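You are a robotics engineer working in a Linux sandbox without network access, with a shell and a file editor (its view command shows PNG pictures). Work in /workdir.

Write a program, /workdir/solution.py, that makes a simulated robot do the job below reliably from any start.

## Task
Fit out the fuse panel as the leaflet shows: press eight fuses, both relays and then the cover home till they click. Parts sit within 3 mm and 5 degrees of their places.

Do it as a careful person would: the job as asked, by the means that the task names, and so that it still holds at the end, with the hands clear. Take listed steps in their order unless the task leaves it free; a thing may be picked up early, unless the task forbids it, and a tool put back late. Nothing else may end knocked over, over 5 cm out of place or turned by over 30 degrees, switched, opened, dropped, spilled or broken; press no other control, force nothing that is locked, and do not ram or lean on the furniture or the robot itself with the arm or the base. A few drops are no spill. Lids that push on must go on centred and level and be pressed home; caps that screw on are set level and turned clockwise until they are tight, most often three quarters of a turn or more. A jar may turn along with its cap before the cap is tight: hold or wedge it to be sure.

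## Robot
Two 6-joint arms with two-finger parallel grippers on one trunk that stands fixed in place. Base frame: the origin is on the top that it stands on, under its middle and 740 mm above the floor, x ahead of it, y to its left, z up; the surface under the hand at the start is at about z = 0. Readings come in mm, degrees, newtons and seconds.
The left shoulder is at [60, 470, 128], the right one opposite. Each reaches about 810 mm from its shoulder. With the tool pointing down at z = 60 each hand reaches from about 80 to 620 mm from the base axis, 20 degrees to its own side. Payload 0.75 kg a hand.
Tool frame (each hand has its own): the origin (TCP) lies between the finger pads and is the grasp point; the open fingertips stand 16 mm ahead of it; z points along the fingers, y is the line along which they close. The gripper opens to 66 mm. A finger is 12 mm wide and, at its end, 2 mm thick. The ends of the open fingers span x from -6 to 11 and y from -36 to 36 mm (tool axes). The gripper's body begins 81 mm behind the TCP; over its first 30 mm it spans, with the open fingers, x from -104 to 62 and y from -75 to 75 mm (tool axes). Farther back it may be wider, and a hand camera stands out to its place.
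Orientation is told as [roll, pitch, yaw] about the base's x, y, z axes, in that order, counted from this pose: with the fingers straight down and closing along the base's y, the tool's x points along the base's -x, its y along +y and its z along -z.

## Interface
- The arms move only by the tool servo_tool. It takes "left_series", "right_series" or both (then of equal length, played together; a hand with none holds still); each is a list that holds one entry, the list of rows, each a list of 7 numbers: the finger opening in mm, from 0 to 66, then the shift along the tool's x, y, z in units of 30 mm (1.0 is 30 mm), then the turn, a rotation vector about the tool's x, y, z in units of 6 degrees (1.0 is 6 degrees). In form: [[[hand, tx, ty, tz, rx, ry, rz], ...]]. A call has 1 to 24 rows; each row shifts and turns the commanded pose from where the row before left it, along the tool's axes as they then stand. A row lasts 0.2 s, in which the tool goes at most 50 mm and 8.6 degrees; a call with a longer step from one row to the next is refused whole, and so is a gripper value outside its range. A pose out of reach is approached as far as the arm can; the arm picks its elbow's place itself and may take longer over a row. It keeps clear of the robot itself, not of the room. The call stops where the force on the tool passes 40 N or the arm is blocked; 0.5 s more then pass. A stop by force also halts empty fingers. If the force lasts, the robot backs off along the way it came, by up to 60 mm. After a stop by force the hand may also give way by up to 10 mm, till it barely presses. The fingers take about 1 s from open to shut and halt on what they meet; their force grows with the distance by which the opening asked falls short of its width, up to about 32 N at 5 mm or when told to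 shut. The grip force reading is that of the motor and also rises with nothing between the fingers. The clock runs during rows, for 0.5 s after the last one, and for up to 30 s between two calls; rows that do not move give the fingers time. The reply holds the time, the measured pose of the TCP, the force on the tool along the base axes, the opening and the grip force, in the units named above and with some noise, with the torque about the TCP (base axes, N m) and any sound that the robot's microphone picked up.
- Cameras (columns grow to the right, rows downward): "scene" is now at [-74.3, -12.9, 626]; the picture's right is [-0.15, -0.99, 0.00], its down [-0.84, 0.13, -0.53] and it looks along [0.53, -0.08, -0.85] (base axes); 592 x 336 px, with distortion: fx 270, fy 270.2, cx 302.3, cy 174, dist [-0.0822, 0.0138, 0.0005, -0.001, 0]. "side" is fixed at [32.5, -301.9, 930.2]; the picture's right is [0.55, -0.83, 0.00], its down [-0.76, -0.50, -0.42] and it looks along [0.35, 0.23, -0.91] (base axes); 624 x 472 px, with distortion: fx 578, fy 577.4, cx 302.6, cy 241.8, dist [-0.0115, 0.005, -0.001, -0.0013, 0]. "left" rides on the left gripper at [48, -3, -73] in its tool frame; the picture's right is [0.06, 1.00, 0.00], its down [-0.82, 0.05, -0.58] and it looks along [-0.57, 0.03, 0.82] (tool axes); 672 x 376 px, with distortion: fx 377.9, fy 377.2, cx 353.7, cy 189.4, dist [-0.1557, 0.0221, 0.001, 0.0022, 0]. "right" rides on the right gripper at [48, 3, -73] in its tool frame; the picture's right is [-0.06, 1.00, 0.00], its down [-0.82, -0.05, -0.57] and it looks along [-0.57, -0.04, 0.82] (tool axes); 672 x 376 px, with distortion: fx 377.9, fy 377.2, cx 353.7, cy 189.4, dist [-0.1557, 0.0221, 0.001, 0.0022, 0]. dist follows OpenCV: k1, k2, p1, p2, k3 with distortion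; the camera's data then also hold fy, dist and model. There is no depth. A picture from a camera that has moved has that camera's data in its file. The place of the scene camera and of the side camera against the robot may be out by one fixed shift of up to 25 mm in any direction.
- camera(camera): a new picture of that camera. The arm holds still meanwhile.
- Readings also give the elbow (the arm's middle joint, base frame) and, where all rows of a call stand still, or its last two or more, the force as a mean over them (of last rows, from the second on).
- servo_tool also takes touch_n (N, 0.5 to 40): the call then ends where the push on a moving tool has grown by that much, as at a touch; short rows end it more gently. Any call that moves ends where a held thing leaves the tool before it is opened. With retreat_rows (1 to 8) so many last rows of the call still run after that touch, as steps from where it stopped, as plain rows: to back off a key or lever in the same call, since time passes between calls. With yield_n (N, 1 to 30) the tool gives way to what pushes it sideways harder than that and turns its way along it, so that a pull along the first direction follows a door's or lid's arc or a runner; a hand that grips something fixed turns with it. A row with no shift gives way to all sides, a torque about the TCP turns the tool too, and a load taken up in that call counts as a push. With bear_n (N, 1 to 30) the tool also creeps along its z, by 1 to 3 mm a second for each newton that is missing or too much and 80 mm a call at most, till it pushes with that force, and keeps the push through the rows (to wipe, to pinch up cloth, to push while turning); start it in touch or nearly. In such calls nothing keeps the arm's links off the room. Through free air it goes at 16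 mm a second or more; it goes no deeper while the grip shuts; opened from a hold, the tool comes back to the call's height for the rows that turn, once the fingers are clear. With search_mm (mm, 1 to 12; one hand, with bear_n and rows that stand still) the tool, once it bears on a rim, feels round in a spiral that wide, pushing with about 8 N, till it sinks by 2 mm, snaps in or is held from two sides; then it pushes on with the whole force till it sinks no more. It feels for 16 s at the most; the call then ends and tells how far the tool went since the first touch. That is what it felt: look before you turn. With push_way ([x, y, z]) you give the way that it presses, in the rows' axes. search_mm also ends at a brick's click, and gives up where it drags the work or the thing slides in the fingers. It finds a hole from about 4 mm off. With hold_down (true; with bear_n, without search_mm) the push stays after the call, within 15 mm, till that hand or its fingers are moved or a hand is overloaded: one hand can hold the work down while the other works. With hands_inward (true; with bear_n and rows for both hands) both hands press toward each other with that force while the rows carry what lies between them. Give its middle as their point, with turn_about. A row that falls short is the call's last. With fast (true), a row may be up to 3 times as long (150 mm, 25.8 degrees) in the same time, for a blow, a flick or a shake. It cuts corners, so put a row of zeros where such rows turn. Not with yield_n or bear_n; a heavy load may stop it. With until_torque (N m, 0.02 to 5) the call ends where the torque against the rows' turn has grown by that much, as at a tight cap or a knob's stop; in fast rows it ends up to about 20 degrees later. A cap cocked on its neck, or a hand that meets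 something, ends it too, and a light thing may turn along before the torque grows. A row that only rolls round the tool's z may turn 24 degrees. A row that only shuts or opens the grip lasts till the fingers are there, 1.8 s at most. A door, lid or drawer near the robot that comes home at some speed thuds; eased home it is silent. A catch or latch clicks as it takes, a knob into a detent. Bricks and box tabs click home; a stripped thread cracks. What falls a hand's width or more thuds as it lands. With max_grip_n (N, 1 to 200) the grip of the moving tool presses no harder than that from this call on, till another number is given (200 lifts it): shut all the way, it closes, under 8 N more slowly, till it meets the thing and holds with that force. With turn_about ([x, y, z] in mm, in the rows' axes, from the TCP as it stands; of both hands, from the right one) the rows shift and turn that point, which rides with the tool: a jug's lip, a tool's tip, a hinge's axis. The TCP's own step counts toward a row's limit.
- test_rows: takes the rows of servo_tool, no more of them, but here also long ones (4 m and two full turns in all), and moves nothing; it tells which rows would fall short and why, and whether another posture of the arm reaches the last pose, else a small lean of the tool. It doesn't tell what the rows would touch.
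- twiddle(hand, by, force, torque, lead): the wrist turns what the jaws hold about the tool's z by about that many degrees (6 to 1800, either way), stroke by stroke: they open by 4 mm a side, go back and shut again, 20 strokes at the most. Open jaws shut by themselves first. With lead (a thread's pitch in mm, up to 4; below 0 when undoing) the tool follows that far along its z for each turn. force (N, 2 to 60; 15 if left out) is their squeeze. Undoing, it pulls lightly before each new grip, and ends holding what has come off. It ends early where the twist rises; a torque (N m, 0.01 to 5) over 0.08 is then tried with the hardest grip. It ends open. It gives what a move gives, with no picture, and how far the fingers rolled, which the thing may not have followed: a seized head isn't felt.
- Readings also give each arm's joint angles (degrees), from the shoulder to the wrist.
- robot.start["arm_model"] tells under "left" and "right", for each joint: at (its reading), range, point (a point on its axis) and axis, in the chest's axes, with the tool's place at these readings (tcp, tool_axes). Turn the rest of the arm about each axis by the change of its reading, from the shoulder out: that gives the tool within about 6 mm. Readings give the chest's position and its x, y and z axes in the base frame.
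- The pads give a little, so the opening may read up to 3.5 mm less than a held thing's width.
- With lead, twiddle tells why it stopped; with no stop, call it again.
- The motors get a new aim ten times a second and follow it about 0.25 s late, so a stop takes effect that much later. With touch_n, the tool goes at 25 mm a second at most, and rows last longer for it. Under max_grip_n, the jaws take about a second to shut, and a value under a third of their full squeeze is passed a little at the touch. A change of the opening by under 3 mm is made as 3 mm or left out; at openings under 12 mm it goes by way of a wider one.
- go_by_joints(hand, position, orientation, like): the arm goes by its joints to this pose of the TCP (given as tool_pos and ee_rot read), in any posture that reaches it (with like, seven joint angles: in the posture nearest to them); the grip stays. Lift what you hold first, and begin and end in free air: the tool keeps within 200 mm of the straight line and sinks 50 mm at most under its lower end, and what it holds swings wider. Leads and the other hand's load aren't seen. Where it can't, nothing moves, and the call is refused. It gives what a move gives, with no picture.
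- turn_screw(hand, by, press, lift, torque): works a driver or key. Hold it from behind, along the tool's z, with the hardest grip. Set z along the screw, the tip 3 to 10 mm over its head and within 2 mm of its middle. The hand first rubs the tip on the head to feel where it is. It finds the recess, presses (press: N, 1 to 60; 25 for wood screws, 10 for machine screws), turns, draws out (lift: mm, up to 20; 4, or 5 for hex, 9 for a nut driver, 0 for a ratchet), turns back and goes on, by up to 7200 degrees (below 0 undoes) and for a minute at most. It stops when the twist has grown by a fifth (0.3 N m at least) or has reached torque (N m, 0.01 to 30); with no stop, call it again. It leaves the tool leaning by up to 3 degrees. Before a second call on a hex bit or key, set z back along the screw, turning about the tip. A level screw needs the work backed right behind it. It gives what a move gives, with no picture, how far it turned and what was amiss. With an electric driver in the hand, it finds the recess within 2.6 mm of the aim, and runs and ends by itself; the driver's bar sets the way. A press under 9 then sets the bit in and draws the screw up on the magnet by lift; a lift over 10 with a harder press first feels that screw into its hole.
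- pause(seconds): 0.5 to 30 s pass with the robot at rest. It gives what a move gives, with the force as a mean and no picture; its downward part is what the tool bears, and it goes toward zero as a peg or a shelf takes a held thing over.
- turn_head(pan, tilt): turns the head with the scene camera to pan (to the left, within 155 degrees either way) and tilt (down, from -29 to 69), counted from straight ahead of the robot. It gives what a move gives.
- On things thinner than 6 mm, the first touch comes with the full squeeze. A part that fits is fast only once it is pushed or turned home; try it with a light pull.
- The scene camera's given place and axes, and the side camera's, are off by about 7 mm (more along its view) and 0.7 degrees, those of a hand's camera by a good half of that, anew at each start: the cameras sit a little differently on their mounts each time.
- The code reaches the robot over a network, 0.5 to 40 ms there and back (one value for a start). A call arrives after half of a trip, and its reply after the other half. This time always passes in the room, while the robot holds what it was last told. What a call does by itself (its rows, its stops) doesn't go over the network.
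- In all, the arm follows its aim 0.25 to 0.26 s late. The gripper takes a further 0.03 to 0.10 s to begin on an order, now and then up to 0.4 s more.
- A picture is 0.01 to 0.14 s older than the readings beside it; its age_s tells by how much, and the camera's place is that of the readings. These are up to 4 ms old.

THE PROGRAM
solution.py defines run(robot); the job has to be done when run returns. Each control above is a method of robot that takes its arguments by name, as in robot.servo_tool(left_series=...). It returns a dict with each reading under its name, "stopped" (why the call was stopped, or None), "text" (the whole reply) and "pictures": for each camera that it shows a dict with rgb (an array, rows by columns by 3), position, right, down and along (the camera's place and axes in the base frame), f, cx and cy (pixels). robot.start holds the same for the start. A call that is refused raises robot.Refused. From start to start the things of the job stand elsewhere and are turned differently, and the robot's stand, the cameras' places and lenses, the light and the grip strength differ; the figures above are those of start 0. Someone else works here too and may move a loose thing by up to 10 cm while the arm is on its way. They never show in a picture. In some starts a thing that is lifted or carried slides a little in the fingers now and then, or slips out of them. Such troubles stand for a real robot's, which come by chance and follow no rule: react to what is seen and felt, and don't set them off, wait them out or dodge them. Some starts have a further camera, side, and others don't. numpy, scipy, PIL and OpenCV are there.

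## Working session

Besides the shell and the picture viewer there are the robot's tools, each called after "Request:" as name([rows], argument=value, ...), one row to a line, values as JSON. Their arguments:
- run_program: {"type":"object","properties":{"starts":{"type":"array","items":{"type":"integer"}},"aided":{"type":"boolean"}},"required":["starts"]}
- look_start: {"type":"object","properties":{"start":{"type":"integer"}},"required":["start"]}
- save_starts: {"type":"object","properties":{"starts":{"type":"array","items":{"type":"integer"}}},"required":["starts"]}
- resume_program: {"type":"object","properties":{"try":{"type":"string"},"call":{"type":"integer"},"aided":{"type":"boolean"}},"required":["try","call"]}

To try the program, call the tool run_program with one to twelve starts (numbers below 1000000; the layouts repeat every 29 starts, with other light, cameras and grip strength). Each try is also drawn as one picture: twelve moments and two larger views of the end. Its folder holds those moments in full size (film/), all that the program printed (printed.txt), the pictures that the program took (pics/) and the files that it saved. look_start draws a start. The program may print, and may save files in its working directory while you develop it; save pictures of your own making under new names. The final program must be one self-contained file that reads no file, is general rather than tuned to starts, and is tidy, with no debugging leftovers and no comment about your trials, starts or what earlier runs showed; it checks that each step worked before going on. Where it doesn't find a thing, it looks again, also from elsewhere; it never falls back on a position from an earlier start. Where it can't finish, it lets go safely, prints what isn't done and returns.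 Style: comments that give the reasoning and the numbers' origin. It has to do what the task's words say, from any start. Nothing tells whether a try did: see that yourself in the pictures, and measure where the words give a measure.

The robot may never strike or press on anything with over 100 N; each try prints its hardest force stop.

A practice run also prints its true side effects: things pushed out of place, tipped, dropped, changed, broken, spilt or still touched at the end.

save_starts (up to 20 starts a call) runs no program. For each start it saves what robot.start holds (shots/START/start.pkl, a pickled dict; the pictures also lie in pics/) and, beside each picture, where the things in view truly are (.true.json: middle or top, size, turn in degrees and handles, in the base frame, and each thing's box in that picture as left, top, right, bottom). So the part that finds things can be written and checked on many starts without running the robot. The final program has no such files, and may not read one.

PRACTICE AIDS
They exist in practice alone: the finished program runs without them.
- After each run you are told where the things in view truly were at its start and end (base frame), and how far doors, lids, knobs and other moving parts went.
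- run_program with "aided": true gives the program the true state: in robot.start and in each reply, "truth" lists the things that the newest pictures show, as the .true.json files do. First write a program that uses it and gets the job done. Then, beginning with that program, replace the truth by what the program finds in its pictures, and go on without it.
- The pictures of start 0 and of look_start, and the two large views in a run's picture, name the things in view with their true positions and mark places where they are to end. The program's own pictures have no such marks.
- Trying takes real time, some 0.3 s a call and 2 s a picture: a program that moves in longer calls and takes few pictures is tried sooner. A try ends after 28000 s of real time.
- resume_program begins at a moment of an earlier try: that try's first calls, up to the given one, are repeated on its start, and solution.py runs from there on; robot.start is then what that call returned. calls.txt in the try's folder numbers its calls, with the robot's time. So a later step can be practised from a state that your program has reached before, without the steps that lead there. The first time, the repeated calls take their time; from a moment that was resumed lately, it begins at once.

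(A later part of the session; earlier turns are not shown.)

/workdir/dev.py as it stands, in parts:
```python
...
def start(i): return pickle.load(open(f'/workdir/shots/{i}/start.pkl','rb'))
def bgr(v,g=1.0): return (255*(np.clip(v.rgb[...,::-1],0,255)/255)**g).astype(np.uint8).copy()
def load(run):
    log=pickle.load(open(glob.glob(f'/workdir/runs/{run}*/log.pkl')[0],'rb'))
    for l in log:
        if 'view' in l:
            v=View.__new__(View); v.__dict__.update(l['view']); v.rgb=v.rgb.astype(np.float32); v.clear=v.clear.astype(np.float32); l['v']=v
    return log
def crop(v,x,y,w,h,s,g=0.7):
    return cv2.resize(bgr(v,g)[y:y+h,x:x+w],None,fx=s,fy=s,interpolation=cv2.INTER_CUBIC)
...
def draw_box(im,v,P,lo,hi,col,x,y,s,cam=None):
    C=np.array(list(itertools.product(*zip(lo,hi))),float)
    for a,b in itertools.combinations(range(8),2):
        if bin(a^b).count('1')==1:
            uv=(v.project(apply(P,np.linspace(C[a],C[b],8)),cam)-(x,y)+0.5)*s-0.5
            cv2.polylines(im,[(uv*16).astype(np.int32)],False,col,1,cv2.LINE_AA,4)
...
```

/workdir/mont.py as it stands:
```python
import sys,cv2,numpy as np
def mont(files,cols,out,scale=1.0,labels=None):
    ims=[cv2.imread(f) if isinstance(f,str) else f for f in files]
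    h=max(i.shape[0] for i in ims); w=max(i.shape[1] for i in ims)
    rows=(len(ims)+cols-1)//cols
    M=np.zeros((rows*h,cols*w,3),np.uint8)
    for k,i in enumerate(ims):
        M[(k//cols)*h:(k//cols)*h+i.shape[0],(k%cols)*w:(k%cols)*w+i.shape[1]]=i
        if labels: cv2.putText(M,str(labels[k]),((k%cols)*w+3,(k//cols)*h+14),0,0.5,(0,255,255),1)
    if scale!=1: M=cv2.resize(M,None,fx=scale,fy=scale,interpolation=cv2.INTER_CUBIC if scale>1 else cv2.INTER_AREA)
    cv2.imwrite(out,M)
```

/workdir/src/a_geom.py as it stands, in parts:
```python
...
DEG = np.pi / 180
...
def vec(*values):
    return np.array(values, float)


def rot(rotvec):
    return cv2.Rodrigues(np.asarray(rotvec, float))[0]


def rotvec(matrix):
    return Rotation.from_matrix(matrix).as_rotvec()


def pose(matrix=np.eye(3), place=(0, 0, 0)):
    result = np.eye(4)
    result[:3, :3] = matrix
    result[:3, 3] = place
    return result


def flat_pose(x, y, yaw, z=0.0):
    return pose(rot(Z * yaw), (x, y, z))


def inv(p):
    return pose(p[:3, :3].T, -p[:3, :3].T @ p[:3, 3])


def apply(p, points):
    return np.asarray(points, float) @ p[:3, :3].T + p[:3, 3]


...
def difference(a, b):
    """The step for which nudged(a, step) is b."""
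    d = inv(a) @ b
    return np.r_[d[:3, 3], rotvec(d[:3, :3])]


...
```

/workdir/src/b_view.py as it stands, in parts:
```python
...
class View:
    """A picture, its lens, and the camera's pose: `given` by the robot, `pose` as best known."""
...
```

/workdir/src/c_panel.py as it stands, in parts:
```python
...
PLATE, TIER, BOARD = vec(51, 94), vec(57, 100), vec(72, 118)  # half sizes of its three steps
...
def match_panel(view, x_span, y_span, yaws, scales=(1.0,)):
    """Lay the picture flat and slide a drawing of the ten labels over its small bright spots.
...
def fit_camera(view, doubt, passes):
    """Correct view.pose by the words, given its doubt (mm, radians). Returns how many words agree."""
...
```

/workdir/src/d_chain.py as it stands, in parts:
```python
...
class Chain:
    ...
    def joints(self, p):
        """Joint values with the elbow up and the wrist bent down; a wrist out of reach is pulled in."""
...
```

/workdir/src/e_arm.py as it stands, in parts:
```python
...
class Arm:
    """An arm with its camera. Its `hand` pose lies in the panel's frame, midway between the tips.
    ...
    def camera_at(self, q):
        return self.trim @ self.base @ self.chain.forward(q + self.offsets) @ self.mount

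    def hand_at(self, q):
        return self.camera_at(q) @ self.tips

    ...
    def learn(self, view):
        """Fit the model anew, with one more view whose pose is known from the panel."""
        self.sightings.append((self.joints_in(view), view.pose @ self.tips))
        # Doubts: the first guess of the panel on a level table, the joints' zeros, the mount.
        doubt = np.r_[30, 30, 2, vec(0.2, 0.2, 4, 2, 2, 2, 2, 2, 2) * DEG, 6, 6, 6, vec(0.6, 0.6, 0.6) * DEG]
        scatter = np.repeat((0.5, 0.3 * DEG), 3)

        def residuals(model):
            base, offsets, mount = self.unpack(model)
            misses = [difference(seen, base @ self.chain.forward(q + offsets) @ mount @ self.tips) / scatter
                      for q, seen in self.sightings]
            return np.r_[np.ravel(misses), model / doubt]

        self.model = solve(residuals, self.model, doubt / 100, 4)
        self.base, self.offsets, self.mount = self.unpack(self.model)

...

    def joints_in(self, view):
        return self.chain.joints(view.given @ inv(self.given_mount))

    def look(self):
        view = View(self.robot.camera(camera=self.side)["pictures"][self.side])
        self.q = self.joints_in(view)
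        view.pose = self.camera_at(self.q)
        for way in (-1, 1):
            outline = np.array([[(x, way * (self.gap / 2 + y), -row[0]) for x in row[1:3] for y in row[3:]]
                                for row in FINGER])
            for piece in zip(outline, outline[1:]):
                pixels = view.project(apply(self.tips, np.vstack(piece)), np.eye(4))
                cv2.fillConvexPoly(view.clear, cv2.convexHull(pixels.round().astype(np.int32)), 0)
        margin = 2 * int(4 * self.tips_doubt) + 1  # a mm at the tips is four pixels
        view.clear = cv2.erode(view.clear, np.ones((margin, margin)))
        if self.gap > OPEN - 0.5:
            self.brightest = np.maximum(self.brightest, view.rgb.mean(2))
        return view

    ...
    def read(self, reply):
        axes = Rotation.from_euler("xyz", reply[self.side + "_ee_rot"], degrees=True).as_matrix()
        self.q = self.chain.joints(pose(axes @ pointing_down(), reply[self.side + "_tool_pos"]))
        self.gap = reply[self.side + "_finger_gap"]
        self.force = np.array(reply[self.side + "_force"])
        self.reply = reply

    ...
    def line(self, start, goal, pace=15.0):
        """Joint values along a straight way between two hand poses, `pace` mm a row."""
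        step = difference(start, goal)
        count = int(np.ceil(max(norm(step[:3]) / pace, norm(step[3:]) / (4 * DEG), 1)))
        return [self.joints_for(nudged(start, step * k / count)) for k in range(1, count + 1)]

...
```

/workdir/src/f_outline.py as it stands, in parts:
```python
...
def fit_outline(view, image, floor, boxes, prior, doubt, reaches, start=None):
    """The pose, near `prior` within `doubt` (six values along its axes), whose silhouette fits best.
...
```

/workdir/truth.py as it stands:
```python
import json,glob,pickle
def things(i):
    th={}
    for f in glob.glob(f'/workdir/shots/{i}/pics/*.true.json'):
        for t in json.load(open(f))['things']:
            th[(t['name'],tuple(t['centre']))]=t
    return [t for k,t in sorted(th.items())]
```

```bash
cd /workdir && python3 - <<'E'
import re
s=open('src/e_arm.py').read()
s=s.replace('''    def joints_in(self, view):
        return self.chain.joints(view.given @ inv(self.given_mount))

''','').replace('''        self.q = self.joints_in(view)
''','').replace("self.joints_in(view)","self.q")
open('src/e_arm.py','w').write(s)
E
cat > t2.py <<'E'
from dev import *
log=load('008'); s=start(2)
class Rb: start=s
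Arm.resume=lambda self:None
R=Arm(Rb,'right',flat_pose(355,-60,0))
tips=[l for l in log if l['kind']=='pic'][-1]['tips']; R.tips=tips
pics=[(a['q'],b) for a,b in zip(log,log[1:]) if a['kind']=='mv' and b['kind']=='pic']
for q,b in pics:
    if b['tag']=='cal' and b['n']>=8:
        R.q=q; d=difference(R.hand,b['v'].pose@tips); R.learn(b['v']); print(b['n'],'pred',d[:3],d[3:]/DEG)
for q,seen in R.sightings: d=difference(R.hand_at(q),seen); print('res',d[:3],d[3:]/DEG)
print('model',R.model[:3],R.model[3:12]/DEG,R.model[12:15],R.model[15:]/DEG,'panel',inv(R.base)[:3,3])
print('mount',R.mount[:3,3],'tips in tool',(R.mount@tips)[:3,3],rotvec((R.mount@tips)[:3,:3])/DEG)
toW=inv(flat_pose(355,-60,0))
part0=toW@flat_pose(182,-114,262*DEG,2.55)@pose(place=(-9.3,0,0))
part1=toW@flat_pose(190,-120,110*DEG,2.55)@pose(place=(-5,0,0))
B=[((0,2.2),(-9.55,9.55),(-2.55,2.55)),((2.2,12.3),(-9.25,9.25),(-2.2,2.2))]
W=vec(152,141,129)
def red(v):
    c=v.rgb/W; return (c[...,0]-(c[...,1]+c[...,2])/2).astype(np.float32)
for q,b in pics:
    t=b['tag']; v=b['v']; v.pose=R.camera_at(q)
    if t in ('above60','above20','touch','put','put40','put110','t22','t9','t0','tshut'):
        v.clear[:]=1; p=part0 if t in ('above60','above20','touch') else part1
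        g,sh=fit_outline(v,red(v),0.04,B,p,np.r_[4,4,2,vec(.5,.5,5)*DEG],(16,16,8,4,2,2)); dd=difference(p,g); print(t,round(sh,2),dd[:3],dd[3:]/DEG,'hand z',R.hand_at(q)[2,3])
    if t in('h22','h12','h10','d3','d7'):
        p0=v.pose; n=fit_camera(v,(1.5,0.4*DEG),(False,False)); d=difference(p0@tips,v.pose@tips); print(t,n,d[:3],d[3:]/DEG)
E
python3 t2.py
```

```text
20 pred [-3.33  0.82  3.04] [1.77 1.53 1.14]
13 pred [-3.94 -0.87 -1.15] [ 0.12  0.2  -0.2 ]
10 pred [ 0.19  0.55 -0.83] [0.28 0.23 0.22]
13 pred [ 0.57 -1.18 -0.43] [-0.26  0.29 -0.02]
8 pred [ 0.07 -0.16  0.4 ] [-0.04  0.12  0.1 ]
20 pred [-0.68 -1.7   2.12] [-0.93 -0.   -0.17]
9 pred [-1.47 -0.65 -0.66] [-0.1   0.34  0.1 ]
res [0.37 0.55 0.05] [ 0.25 -0.13  0.04]
res [0.38 0.07 0.12] [ 0.1  -0.16 -0.05]
res [ 0.35  0.55 -0.67] [ 0.18 -0.04  0.24]
res [ 0.22 -0.11  0.27] [-0.07  0.12 -0.18]
res [-0.19 -0.33 -0.17] [-0.14  0.07 -0.14]
res [-0.33 -0.36  0.81] [-0.16 -0.04 -0.04]
res [-0.81 -0.34 -0.41] [-0.07  0.22  0.13]
model [-1.06  5.59 -1.11] [ 0.26  0.05  0.05  0.14  0.24 -0.02 -2.15  0.47  0.61] [4.26 1.75 3.21] [ 0.11 -0.27 -0.16] panel [356.05 -65.59   1.14]
mount [ 43.53   5.67 -72.22] tips in tool [ 4.35 -0.13 12.82] [0.3  0.13 0.02]
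above60 0.88 [-3.08  0.01  0.07] [-0.13 -0.32  0.17] hand z 60.274423146825455
above20 0.96 [-3.4   0.13  0.29] [0.09 0.02 0.04] hand z 20.793776208663985
touch 0.98 [-3.45  0.3   0.34] [-0.01 -0.02 -0.03] hand z 0.48500282679424345
put 0.98 [0.68 0.14 0.1 ] [-0.15 -0.04 -1.29] hand z 0.46552302643586074
put40 0.98 [0.46 0.3  0.79] [-0.03 -0.01 -1.2 ] hand z 23.40991727592275
put110 1.0 [ 0.91 -0.07 -1.02] [-0.04 -0.31 -1.19] hand z 93.39572288263678
t22 0.92 [-0.06 -0.26 -0.59] [-0.27  0.04 -1.28] hand z 24.179486590762643
t9 0.94 [-0.01 -0.45 -0.68] [-0.13 -0.39 -1.23] hand z 12.752186758867914
t0 0.95 [ 0.08 -0.43 -0.53] [-0.16 -0.62 -1.16] hand z 3.8952405477353977
tshut 0.92 [-0.71 -4.39 -0.55] [-0.43 -0.39 -1.21] hand z 3.8929391810977236
h22 2 [ 0.14 -0.48 -0.38] [ 0.79  0.04 -1.  ]
h12 2 [ 0.19 -0.65 -0.46] [ 0.52  0.01 -0.54]
h10 1 [-0.13  0.41 -0.11] [-0.02 -0.02 -0.04]
d3 2 [-0.11 -0.04 -0.23] [ 0.35  0.01 -0.42]
d7 1 [-0.21 -0.26 -0.17] [ 0.02 -0.03  0.01]
```

```bash
cd /workdir && cat > t2.py <<'E'
from dev import *
log=[l for l in load('008') if l['kind']=='mv']
for a,b in zip(log,log[1:]):
    if b['tag'] in('take','ins'): print(b['tag'],'daim',(b['aim']-a['aim'])/DEG,'dq',(b['q']-a['q'])/DEG,'lag',(b['aim']-b['q'])/DEG)
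print(log[-1]['q']/DEG); print(log[-3]['text'])
E
python3 t2.py
```

```text
take daim [-20.42  -1.35  32.72  73.66 -30.86 -80.63] dq [-20.32  -2.61  31.58  72.9  -30.62 -80.2 ] lag [-0.17 -0.16  0.4   0.8  -0.35 -0.53]
take daim [-0.23  0.88  0.45  1.77 -0.42 -2.15] dq [-0.1   0.84  0.43  1.48 -0.67 -1.44] lag [-0.3  -0.13  0.42  1.09 -0.1  -1.25]
take daim [-0.02  0.36  0.13  0.72 -0.1  -0.93] dq [-0.11  0.09  0.55  1.31 -0.29 -1.69] lag [-0.22  0.15  0.    0.5   0.09 -0.49]
take daim [ 0.13  0.29 -0.12  0.28 -0.12 -0.23] dq [ 0.09  0.29 -0.02  0.18 -0.09 -0.04] lag [-0.17  0.15 -0.1   0.6   0.07 -0.68]
take daim [ 0.06  0.12 -0.18 -0.04 -0.02  0.11] dq [ 0.    0.21  0.06  0.37 -0.09 -0.31] lag [-0.12  0.06 -0.34  0.19  0.14 -0.26]
take daim [ 0.1   1.83 -0.26  1.92 -0.26 -2.46] dq [ 0.15  1.79 -0.03  2.18 -0.48 -2.47] lag [-0.18  0.1  -0.57 -0.06  0.36 -0.25]
take daim [-0.15  0.32  0.21  0.61  0.08 -1.16] dq [-0.03  0.48 -0.    0.03  0.06 -0.82] lag [-0.3  -0.06 -0.36  0.52  0.38 -0.59]
take daim [-0.01  1.03 -0.2   1.11 -0.09 -1.38] dq [-0.01  0.91 -0.02  0.73  0.01 -0.98] lag [-0.31  0.07 -0.54  0.9   0.28 -0.99]
take daim [-0.17  0.31  0.21  1.09 -0.03 -1.4 ] dq [-0.21  0.46 -0.19  1.92  0.05 -2.31] lag [-0.27 -0.09 -0.14  0.07  0.2  -0.07]
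take daim [-0.04 -0.19  0.76  0.38 -0.1  -0.55] dq [-0.04  0.01  0.6   0.36 -0.08 -0.62] lag [-0.27 -0.29  0.02  0.09  0.18  0.  ]
take daim [ 0.   -0.09  0.14  0.04 -0.01 -0.05] dq [ 0.01 -0.01  0.04 -0.16 -0.02  0.05] lag [-0.28 -0.37  0.13  0.29  0.18 -0.09]
take daim [ 0.01  0.75  0.13  1.09 -0.13 -1.37] dq [-0.15  0.49  0.09  0.95  0.09 -1.42] lag [-0.12 -0.11  0.17  0.43 -0.04 -0.04]
take daim [-0.    0.78  0.09  1.08 -0.1  -1.38] dq [-0.08  0.07  0.22  0.95  0.04 -1.12] lag [-0.03  0.6   0.04  0.56 -0.18 -0.31]
take daim [0. 0. 0. 0. 0. 0.] dq [-0.51  0.19 -0.24  0.18 -0.03  0.3 ] lag [ 0.47  0.41  0.28  0.38 -0.15 -0.61]
take daim [  0.08 -17.66  -6.6  -25.63   8.16  34.27] dq [  0.53 -16.23  -5.42 -25.53   7.9   33.75] lag [ 0.03 -1.02 -0.9   0.28  0.11 -0.09]
ins daim [  20.39   42.68  -55.49 -107.54   14.99   11.04] dq [  20.38   41.95  -56.03 -107.15   15.27   11.41] lag [ 0.05 -0.29 -0.36 -0.1  -0.17 -0.46]
ins daim [ 0.05  0.46 -0.26 -0.3  -0.46  0.25] dq [-0.01  0.75 -0.14 -0.01 -0.14 -0.06] lag [ 0.11 -0.58 -0.49 -0.39 -0.49 -0.15]
ins daim [ 0.36  1.11 -0.8  -0.37  0.08  1.52] dq [ 0.32  0.97 -0.47 -0.3  -0.18  1.07] lag [ 0.15 -0.44 -0.82 -0.46 -0.23  0.29]
ins daim [-0.21 -0.13  0.62 -0.49 -0.47  1.02] dq [-0.02  0.   -0.   -0.38 -0.48  1.05] lag [-0.04 -0.57 -0.2  -0.56 -0.22  0.27]
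ins daim [-0.21 -0.37  1.02 -0.29 -0.43  0.44] dq [-0.01  0.02  0.96 -0.41 -0.57  0.61] lag [-0.24 -0.97 -0.14 -0.45 -0.08  0.1 ]
ins daim [ 0.04  0.13 -0.24  0.06  0.11 -0.08] dq [-0.1  -0.01  0.15 -0.06 -0.16  0.05] lag [-0.1  -0.82 -0.53 -0.33  0.18 -0.03]
ins daim [-0.14 -0.11  0.19 -0.05 -0.16 -0.02] dq [-0.1   0.04 -0.05  0.01  0.01 -0.01] lag [-0.14 -0.97 -0.28 -0.39  0.02 -0.03]
ins daim [-0.03 -0.09  0.16 -0.03 -0.07  0.05] dq [ 0.01  0.05 -0.11 -0.2   0.1  -0.01] lag [-0.18 -1.1  -0.01 -0.22 -0.15  0.02]
ins daim [ 0.02 -0.16  0.29 -0.06 -0.07  0.13] dq [-0.   -0.01  0.04 -0.01 -0.02  0.02] lag [-0.16 -1.25  0.25 -0.27 -0.2   0.13]
ins daim [ 0.02 -0.14  0.26 -0.05 -0.06  0.12] dq [ 0.03 -0.05  0.41 -0.13  0.05  0.17] lag [-0.17 -1.34  0.1  -0.19 -0.3   0.08]
ins daim [ 0.27  0.63 -0.75  0.07  0.27  0.08] dq [ 0.04 -0.05  0.1  -0.03 -0.14  0.15] lag [ 0.06 -0.65 -0.75 -0.09  0.1   0.01]
ins daim [-0.03  0.34 -0.21 -0.06 -0.11  0.1 ] dq [ 0.01  0.07 -0.19  0.05  0.05 -0.02] lag [ 0.02 -0.39 -0.77 -0.2  -0.06  0.13]
ins daim [-0.04  0.22  0.   -0.1  -0.17  0.17] dq [ 0.    0.33 -0.1  -0.08  0.04  0.2 ] lag [-0.02 -0.49 -0.67 -0.22 -0.28  0.11]
ins daim [-0.02  0.23 -0.02 -0.1  -0.15  0.18] dq [-0.01  0.19 -0.08 -0.06 -0.18  0.1 ] lag [-0.03 -0.45 -0.61 -0.26 -0.25  0.19]
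ins daim [ 0.24  0.45 -0.43  0.02  0.15  0.17] dq [ 0.04  0.5  -0.42 -0.03  0.04  0.17] lag [ 0.17 -0.5  -0.62 -0.21 -0.13  0.19]
ins daim [-0.06 -0.15  0.7  -0.25 -0.38  0.46] dq [ 0.01 -0.09  0.14 -0.19 -0.44  0.42] lag [ 0.1  -0.56 -0.07 -0.28 -0.07  0.23]
ins daim [-0.1  -0.31  0.96 -0.2  -0.4   0.31] dq [ 0.17 -0.04  0.79 -1.16 -0.48  0.69] lag [-0.17 -0.83  0.1   0.68  0.   -0.15]
ins daim [-0.24 -0.12  0.28  0.67 -0.04 -0.3 ] dq [-0.11 -0.21  0.26  0.3  -0.28 -0.35] lag [-0.3  -0.74  0.12  1.05  0.24 -0.11]
[ 70.17  39.5   76.08 -50.12  59.03 -84.74]
time_s: 109.7
left_tool_pos: [330.4, 399.6, 254.7]
left_ee_rot: [0.3, 1.0, 0.2]
left_force: [1.5, -0.3, 1.0]
left_wrist_torque: [0.0, -0.01, 0.0]
left_finger_gap: 66.0
left_grip_force: 0.1
left_joint angles: [14.7, -14.3, 0.0, 100.3, 0.0, 95.0, 14.8]
left_elbow: [44.1, 474.0, 432.9]
right_tool_pos: [371.3, 5.5, 48.5]
right_ee_rot: [0.2, 43.8, 179.6]
right_force: [-4.0, -7.5, 32.6]
right_wrist_torque: [0.12, -0.33, 0.0]
right_finger_gap: 17.9
right_grip_force: 30.3
right_joint angles: [70.1, 39.4, 0.0, 76.1, -49.8, 58.9, -84.6]
right_elbow: [141.0, -247.9, 321.8]
right joints allow a turn about the tool's z of: [260.0, -90.0]
chest position: [0.0, 0.0, 128.1]
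chest axes: [[1.0, 0.0, 0.0004], [0.0, 1.0, 0.0], [-0.0004, 0.0, 1.0]]
head pan, tilt: [3.6, 56.4]
```

```bash
cd /workdir && cat > t.py <<'E'
from dev import *
log=load('008')
C=[l for l in log if l['kind']=='pic' and l['tag']=='cal']
ims=[]
for k in (0,1,3,7):
    v=C[k]['v']; im=crop(v,0,0,672,376,1.15,0.7); I=np.eye(4)
    for h,z0,z1 in((BOARD,0,10),(TIER,10,28),(PLATE,28,40)): draw_box(im,v,I,(*-h,z0),(*h,z1),(0,255,0),0,0,1.15)
    draw_box(im,v,flat_pose(0,-197,0),(-115,-45,0),(115,45,18),(255,0,0),0,0,1.15)
    draw_box(im,v,pose(rot(Y*17*DEG),(177,3,0)),(0,-210,0),(2,210,277),(0,0,255),0,0,1.15)
    ims.append(im)
mont(ims,2,'v/a.png')
E
python3 t.py
```

```text
(no output)
```

View /workdir/v/a.png

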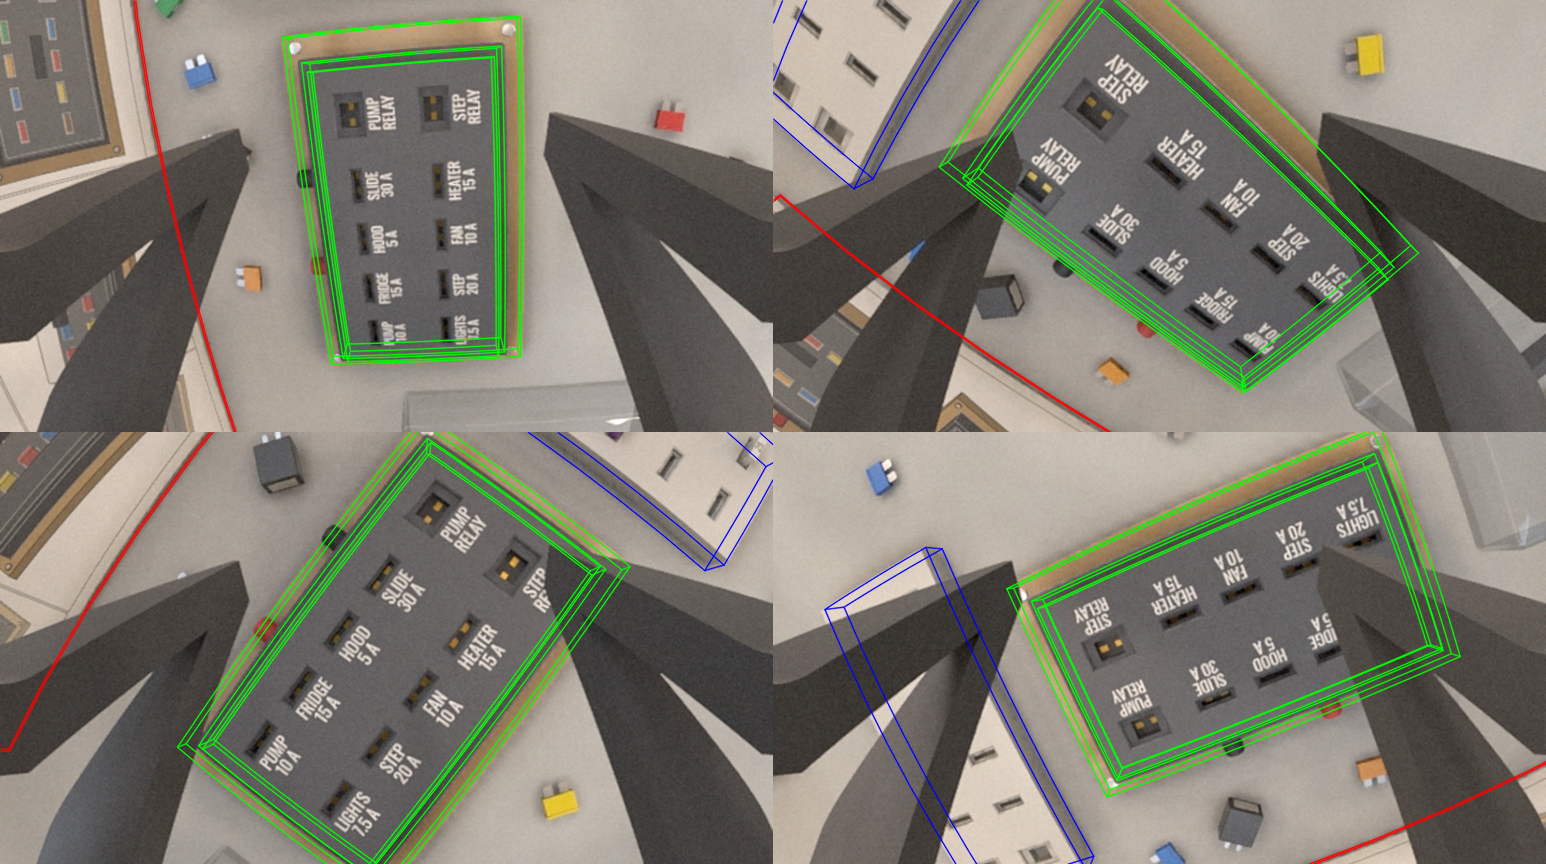

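```bash
cd /workdir && cat > t.py <<'E'
from dev import *
from truth import things
im=np.full((900,1100,3),255,np.uint8)
def P(x,y): return (int(520-y),int(480-x))
def rect(c,h,yaw,col):
    pts=apply(flat_pose(*c,yaw),[(h[0],h[1],0),(h[0],-h[1],0),(-h[0],-h[1],0),(-h[0],h[1],0)]); cv2.polylines(im,[np.array([P(*p[:2]) for p in pts])],True,col,1)
rect((0,0),BOARD,0,(0,0,0)); rect((0,-197),(115,45),0,(0,0,0)); cv2.line(im,P(177,213),P(177,-207),(0,0,0),2)
cols={-10:(255,0,0),-60:(0,160,0),-110:(0,0,255),-160:(200,0,200)}
for i in range(29):
    T=things(i); py=[t for t in T if t['name']=='leaflet']
    py=py[0]['centre'][1] if py else None
    h=[t for t in T if t['name']=='fuse holder'][0]
    py=min(cols,key=lambda c:abs(c-(py if py is not None else h['centre'][1]+200)))
    n=0
    for t in T:
        x,y=t['centre'][0]-355,t['centre'][1]-py+3.3
        if t['name'].endswith('blade fuse') and t['name'][:3] not in('pur','whi') or t['name']=='relay':
            n+=1; cv2.circle(im,P(x,y),6 if t['name']=='relay' else 3,cols[py],-1 if t['tilt']==90 else 1)
            if t['tilt']!=90 or t['foot_top_z'][1] not in(5,15): cv2.putText(im,str(i),P(x,y-6),0,0.45,(0,0,0),1); print(i,t['name'],(x,round(y)),t['tilt'],t['foot_top_z'])
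        elif 'cover' in t['name']: rect((x,y),(98,55),t['yaw']*DEG,cols[py])
        elif t['name'] not in('leaflet','fuse holder') and 'fuse' not in t['name']: rect((x,y),np.array(t['size'][:2])/2,t['yaw']*DEG,(170,170,170))
    if n!=10: print('layout',i,'sees',n)
    cv2.circle(im,P(-355,-py),40,cols[py],1); cv2.circle(im,P(-295,-470-py),20,cols[py],1); cv2.circle(im,P(-295,470-py),20,cols[py],1)
cv2.imwrite('v/a.png',im)
E
python3 t.py | tr '\n' ';'
```

```text
0 relay (-72.0, -130) 107 [0.0, 24.0];Traceback (most recent call last):
  File "/workdir/t.py", line 12, in <module>
    h=[t for t in T if t['name']=='fuse holder'][0]
      ~~~~~~~~~~~~~~~~~~~~~~~~~~~~~~~~~~~~~~~~~~^^^
IndexError: list index out of range
```

View /workdir/v/a.png

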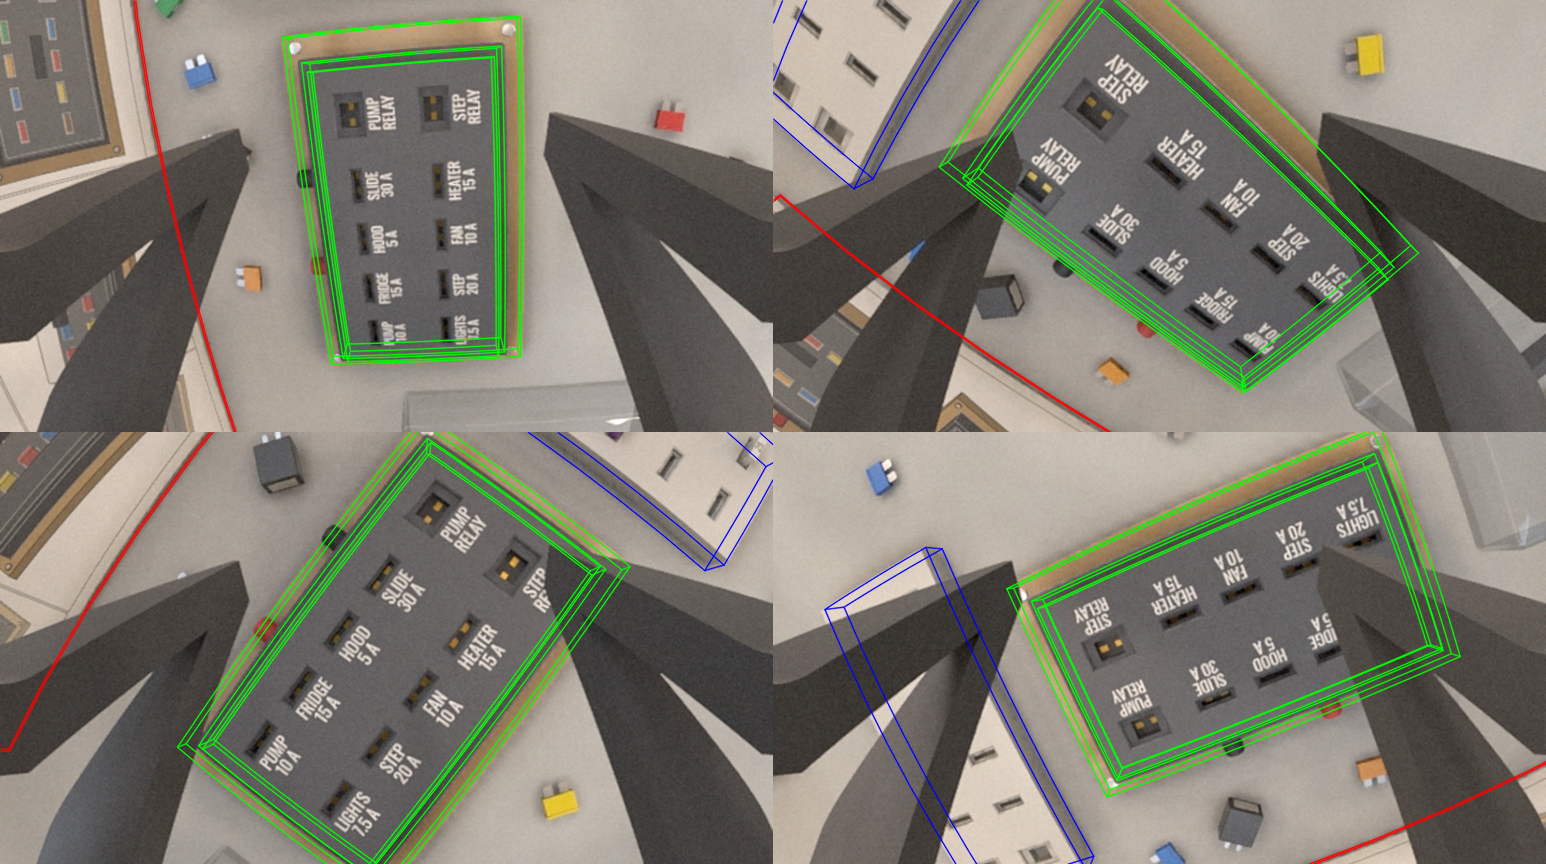

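```bash
cd /workdir && python3 - <<'E'
s=open('t.py').read()
s=s.replace("""    h=[t for t in T if t['name']=='fuse holder'][0]
    py=min(cols,key=lambda c:abs(c-(py if py is not None else h['centre'][1]+200)))
""","""    if py is None: py=match_panel(View(start(i)['pictures']['scene']),(150,550),(-350,350),[0])[1][1,3]
    py=min(cols,key=lambda c:abs(c-py)); PY[i]=py
""").replace("for i in range(29):","PY={}\nfor i in range(29):")+"print(PY)\n"
open('t.py','w').write(s)
E
python3 t.py | tr '\n' ';' && cp v/a.png v/scatter.png
```

```text
0 relay (-72.0, -130) 107 [0.0, 24.0];12 yellow blade fuse (38.0, 83) 180 [0.0, 19.0];13 orange blade fuse (78.0, -112) 131 [0.0, 16.0];18 relay (91.0, 107) 74 [-2.0, 27.0];19 relay (-1.0, -130) 108 [0.0, 24.0];27 yellow blade fuse (-81.0, -115) 128 [0.0, 16.0];{0: -10, 1: -60, 2: -60, 3: -10, 4: -60, 5: -60, 6: -10, 7: -110, 8: -60, 9: -60, 10: -60, 11: -110, 12: -10, 13: -160, 14: -60, 15: -60, 16: -60, 17: -60, 18: -60, 19: -60, 20: -60, 21: -60, 22: -60, 23: -60, 24: -60, 25: -10, 26: -60, 27: -110, 28: -60};
```

View /workdir/v/scatter.png

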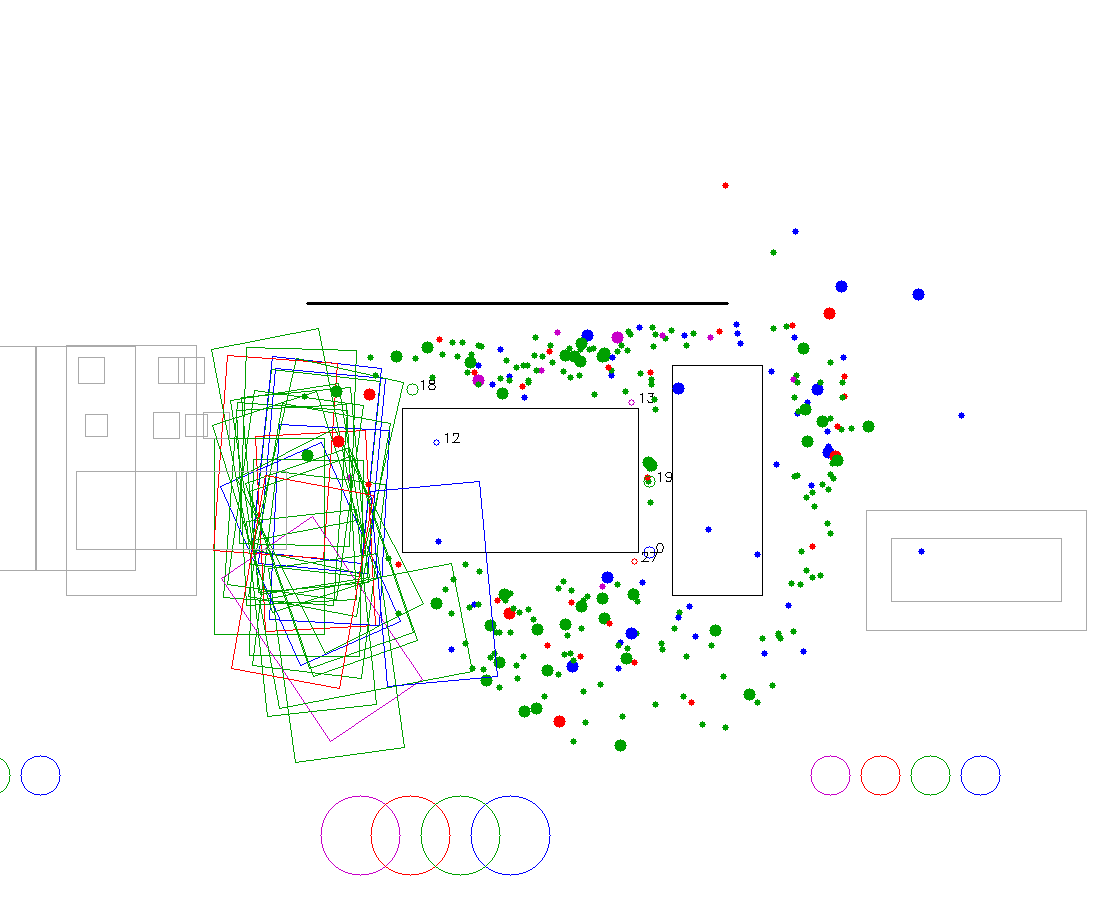

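```bash
cd /workdir && cat > t2.py <<'E'
from dev import *
from truth import things
for i in range(29):
    T=things(i); L=[t for t in T if t['name']=='leaflet']; H=[t for t in T if t['name']=='fuse holder']
    p=match_panel(View(start(i)['pictures']['scene']),(150,550),(-350,350),[0])[1]
    print(i,p[:2,3],[(t['centre'],t['yaw'],t['tilt']) for t in L],[(t['centre'][:2],t['yaw']) for t in H])
print(L)
print([t for t in things(12) if t['name']=='leaflet'])
E
python3 t2.py; ls shots/12/pics
```

```text
0 [372.  -8.] [([629.0, -10.0, 133.0], -90.0, 0)] [([355.0, -210.0], -90.0)]
1 [368. -72.] [([629.0, -60.0, 133.0], -90.0, 0)] [([355.0, -260.0], -90.0)]
2 [356. -46.] [([629.0, -60.0, 133.0], -90.0, 0)] [([355.0, -260.0], -90.0)]
3 [364. -20.] [] [([355.0, -210.0], -90.0)]
4 [358. -70.] [([629.0, -60.0, 133.0], -90.0, 0)] [([355.0, -260.0], -90.0)]
5 [368. -62.] [] []
6 [356. -10.] [([628.0, 15.0, 133.0], -92.0, 0)] [([355.0, -210.0], -90.0)]
7 [ 362. -112.] [] [([355.0, -310.0], -90.0)]
8 [374. -70.] [] [([355.0, -260.0], -90.0)]
9 [360. -62.] [] [([355.0, -260.0], -90.0)]
10 [366. -66.] [] [([355.0, -260.0], -90.0)]
11 [ 356. -126.] [] [([355.0, -310.0], -90.0)]
12 [366. -80.] [([627.0, -33.0, 133.0], -92.0, 0)] [([355.0, -260.0], -90.0)]
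13 [ 354. -160.] [] [([355.0, -360.0], -90.0)]
14 [368. -54.] [] []
15 [372. -74.] [] [([355.0, -260.0], -90.0)]
16 [376. -48.] [([629.0, -60.0, 133.0], -90.0, 0)] [([355.0, -260.0], -90.0)]
17 [376. -64.] [([629.0, -60.0, 133.0], -90.0, 0)] [([355.0, -260.0], -90.0)]
18 [368. -74.] [] [([355.0, -260.0], -90.0)]
19 [384. -66.] [] [([355.0, -260.0], -90.0)]
20 [372. -44.] [] [([355.0, -260.0], -90.0)]
21 [358. -56.] [] [([355.0, -260.0], -90.0)]
22 [378. -70.] [] [([355.0, -260.0], -90.0)]
23 [360. -60.] [([629.0, -60.0, 133.0], -90.0, 0)] [([355.0, -260.0], -90.0)]
24 [366. -70.] [] []
25 [ 390. -114.] [([629.0, 490.0, 133.0], -90.0, 0)] []
26 [348. -58.] [] [([355.0, -260.0], -90.0)]
27 [ 366. -114.] [] [([343.0, -341.0], -107.0)]
28 [356. -58.] [] [([355.0, -260.0], -90.0)]
[]
[{'name': 'leaflet', 'centre': [627.0, -33.0, 133.0], 'size': [420.0, 193.0, 265.0], 'yaw': -92.0, 'tilt': 0, 'foot_top_z': [0.0, 265.0], 'box': [7, 196, 499, 425]}]
000_left.json
000_left.png
000_left.true.json
000_right.json
000_right.png
000_right.true.json
000_scene.json
000_scene.png
000_scene.true.json
000_side.json
000_side.png
000_side.true.json
```

```bash
cd /workdir && cat > t2.py <<'E'
from dev import *
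ims=[]
for i in (7,12,14,25):
    P=start(i)['pictures']; k='side' if 'side' in P else 'scene'
    v=View(P[k]); im=bgr(v,0.8)
    im=im[:330,60:624] if k=='side' else im[:200,130:472]
    ims.append(cv2.resize(im,(770,450),interpolation=cv2.INTER_CUBIC))
mont(ims,2,'v/a.png',labels=[7,12,14,25])
E
python3 t2.py
```

```text
(no output)
```

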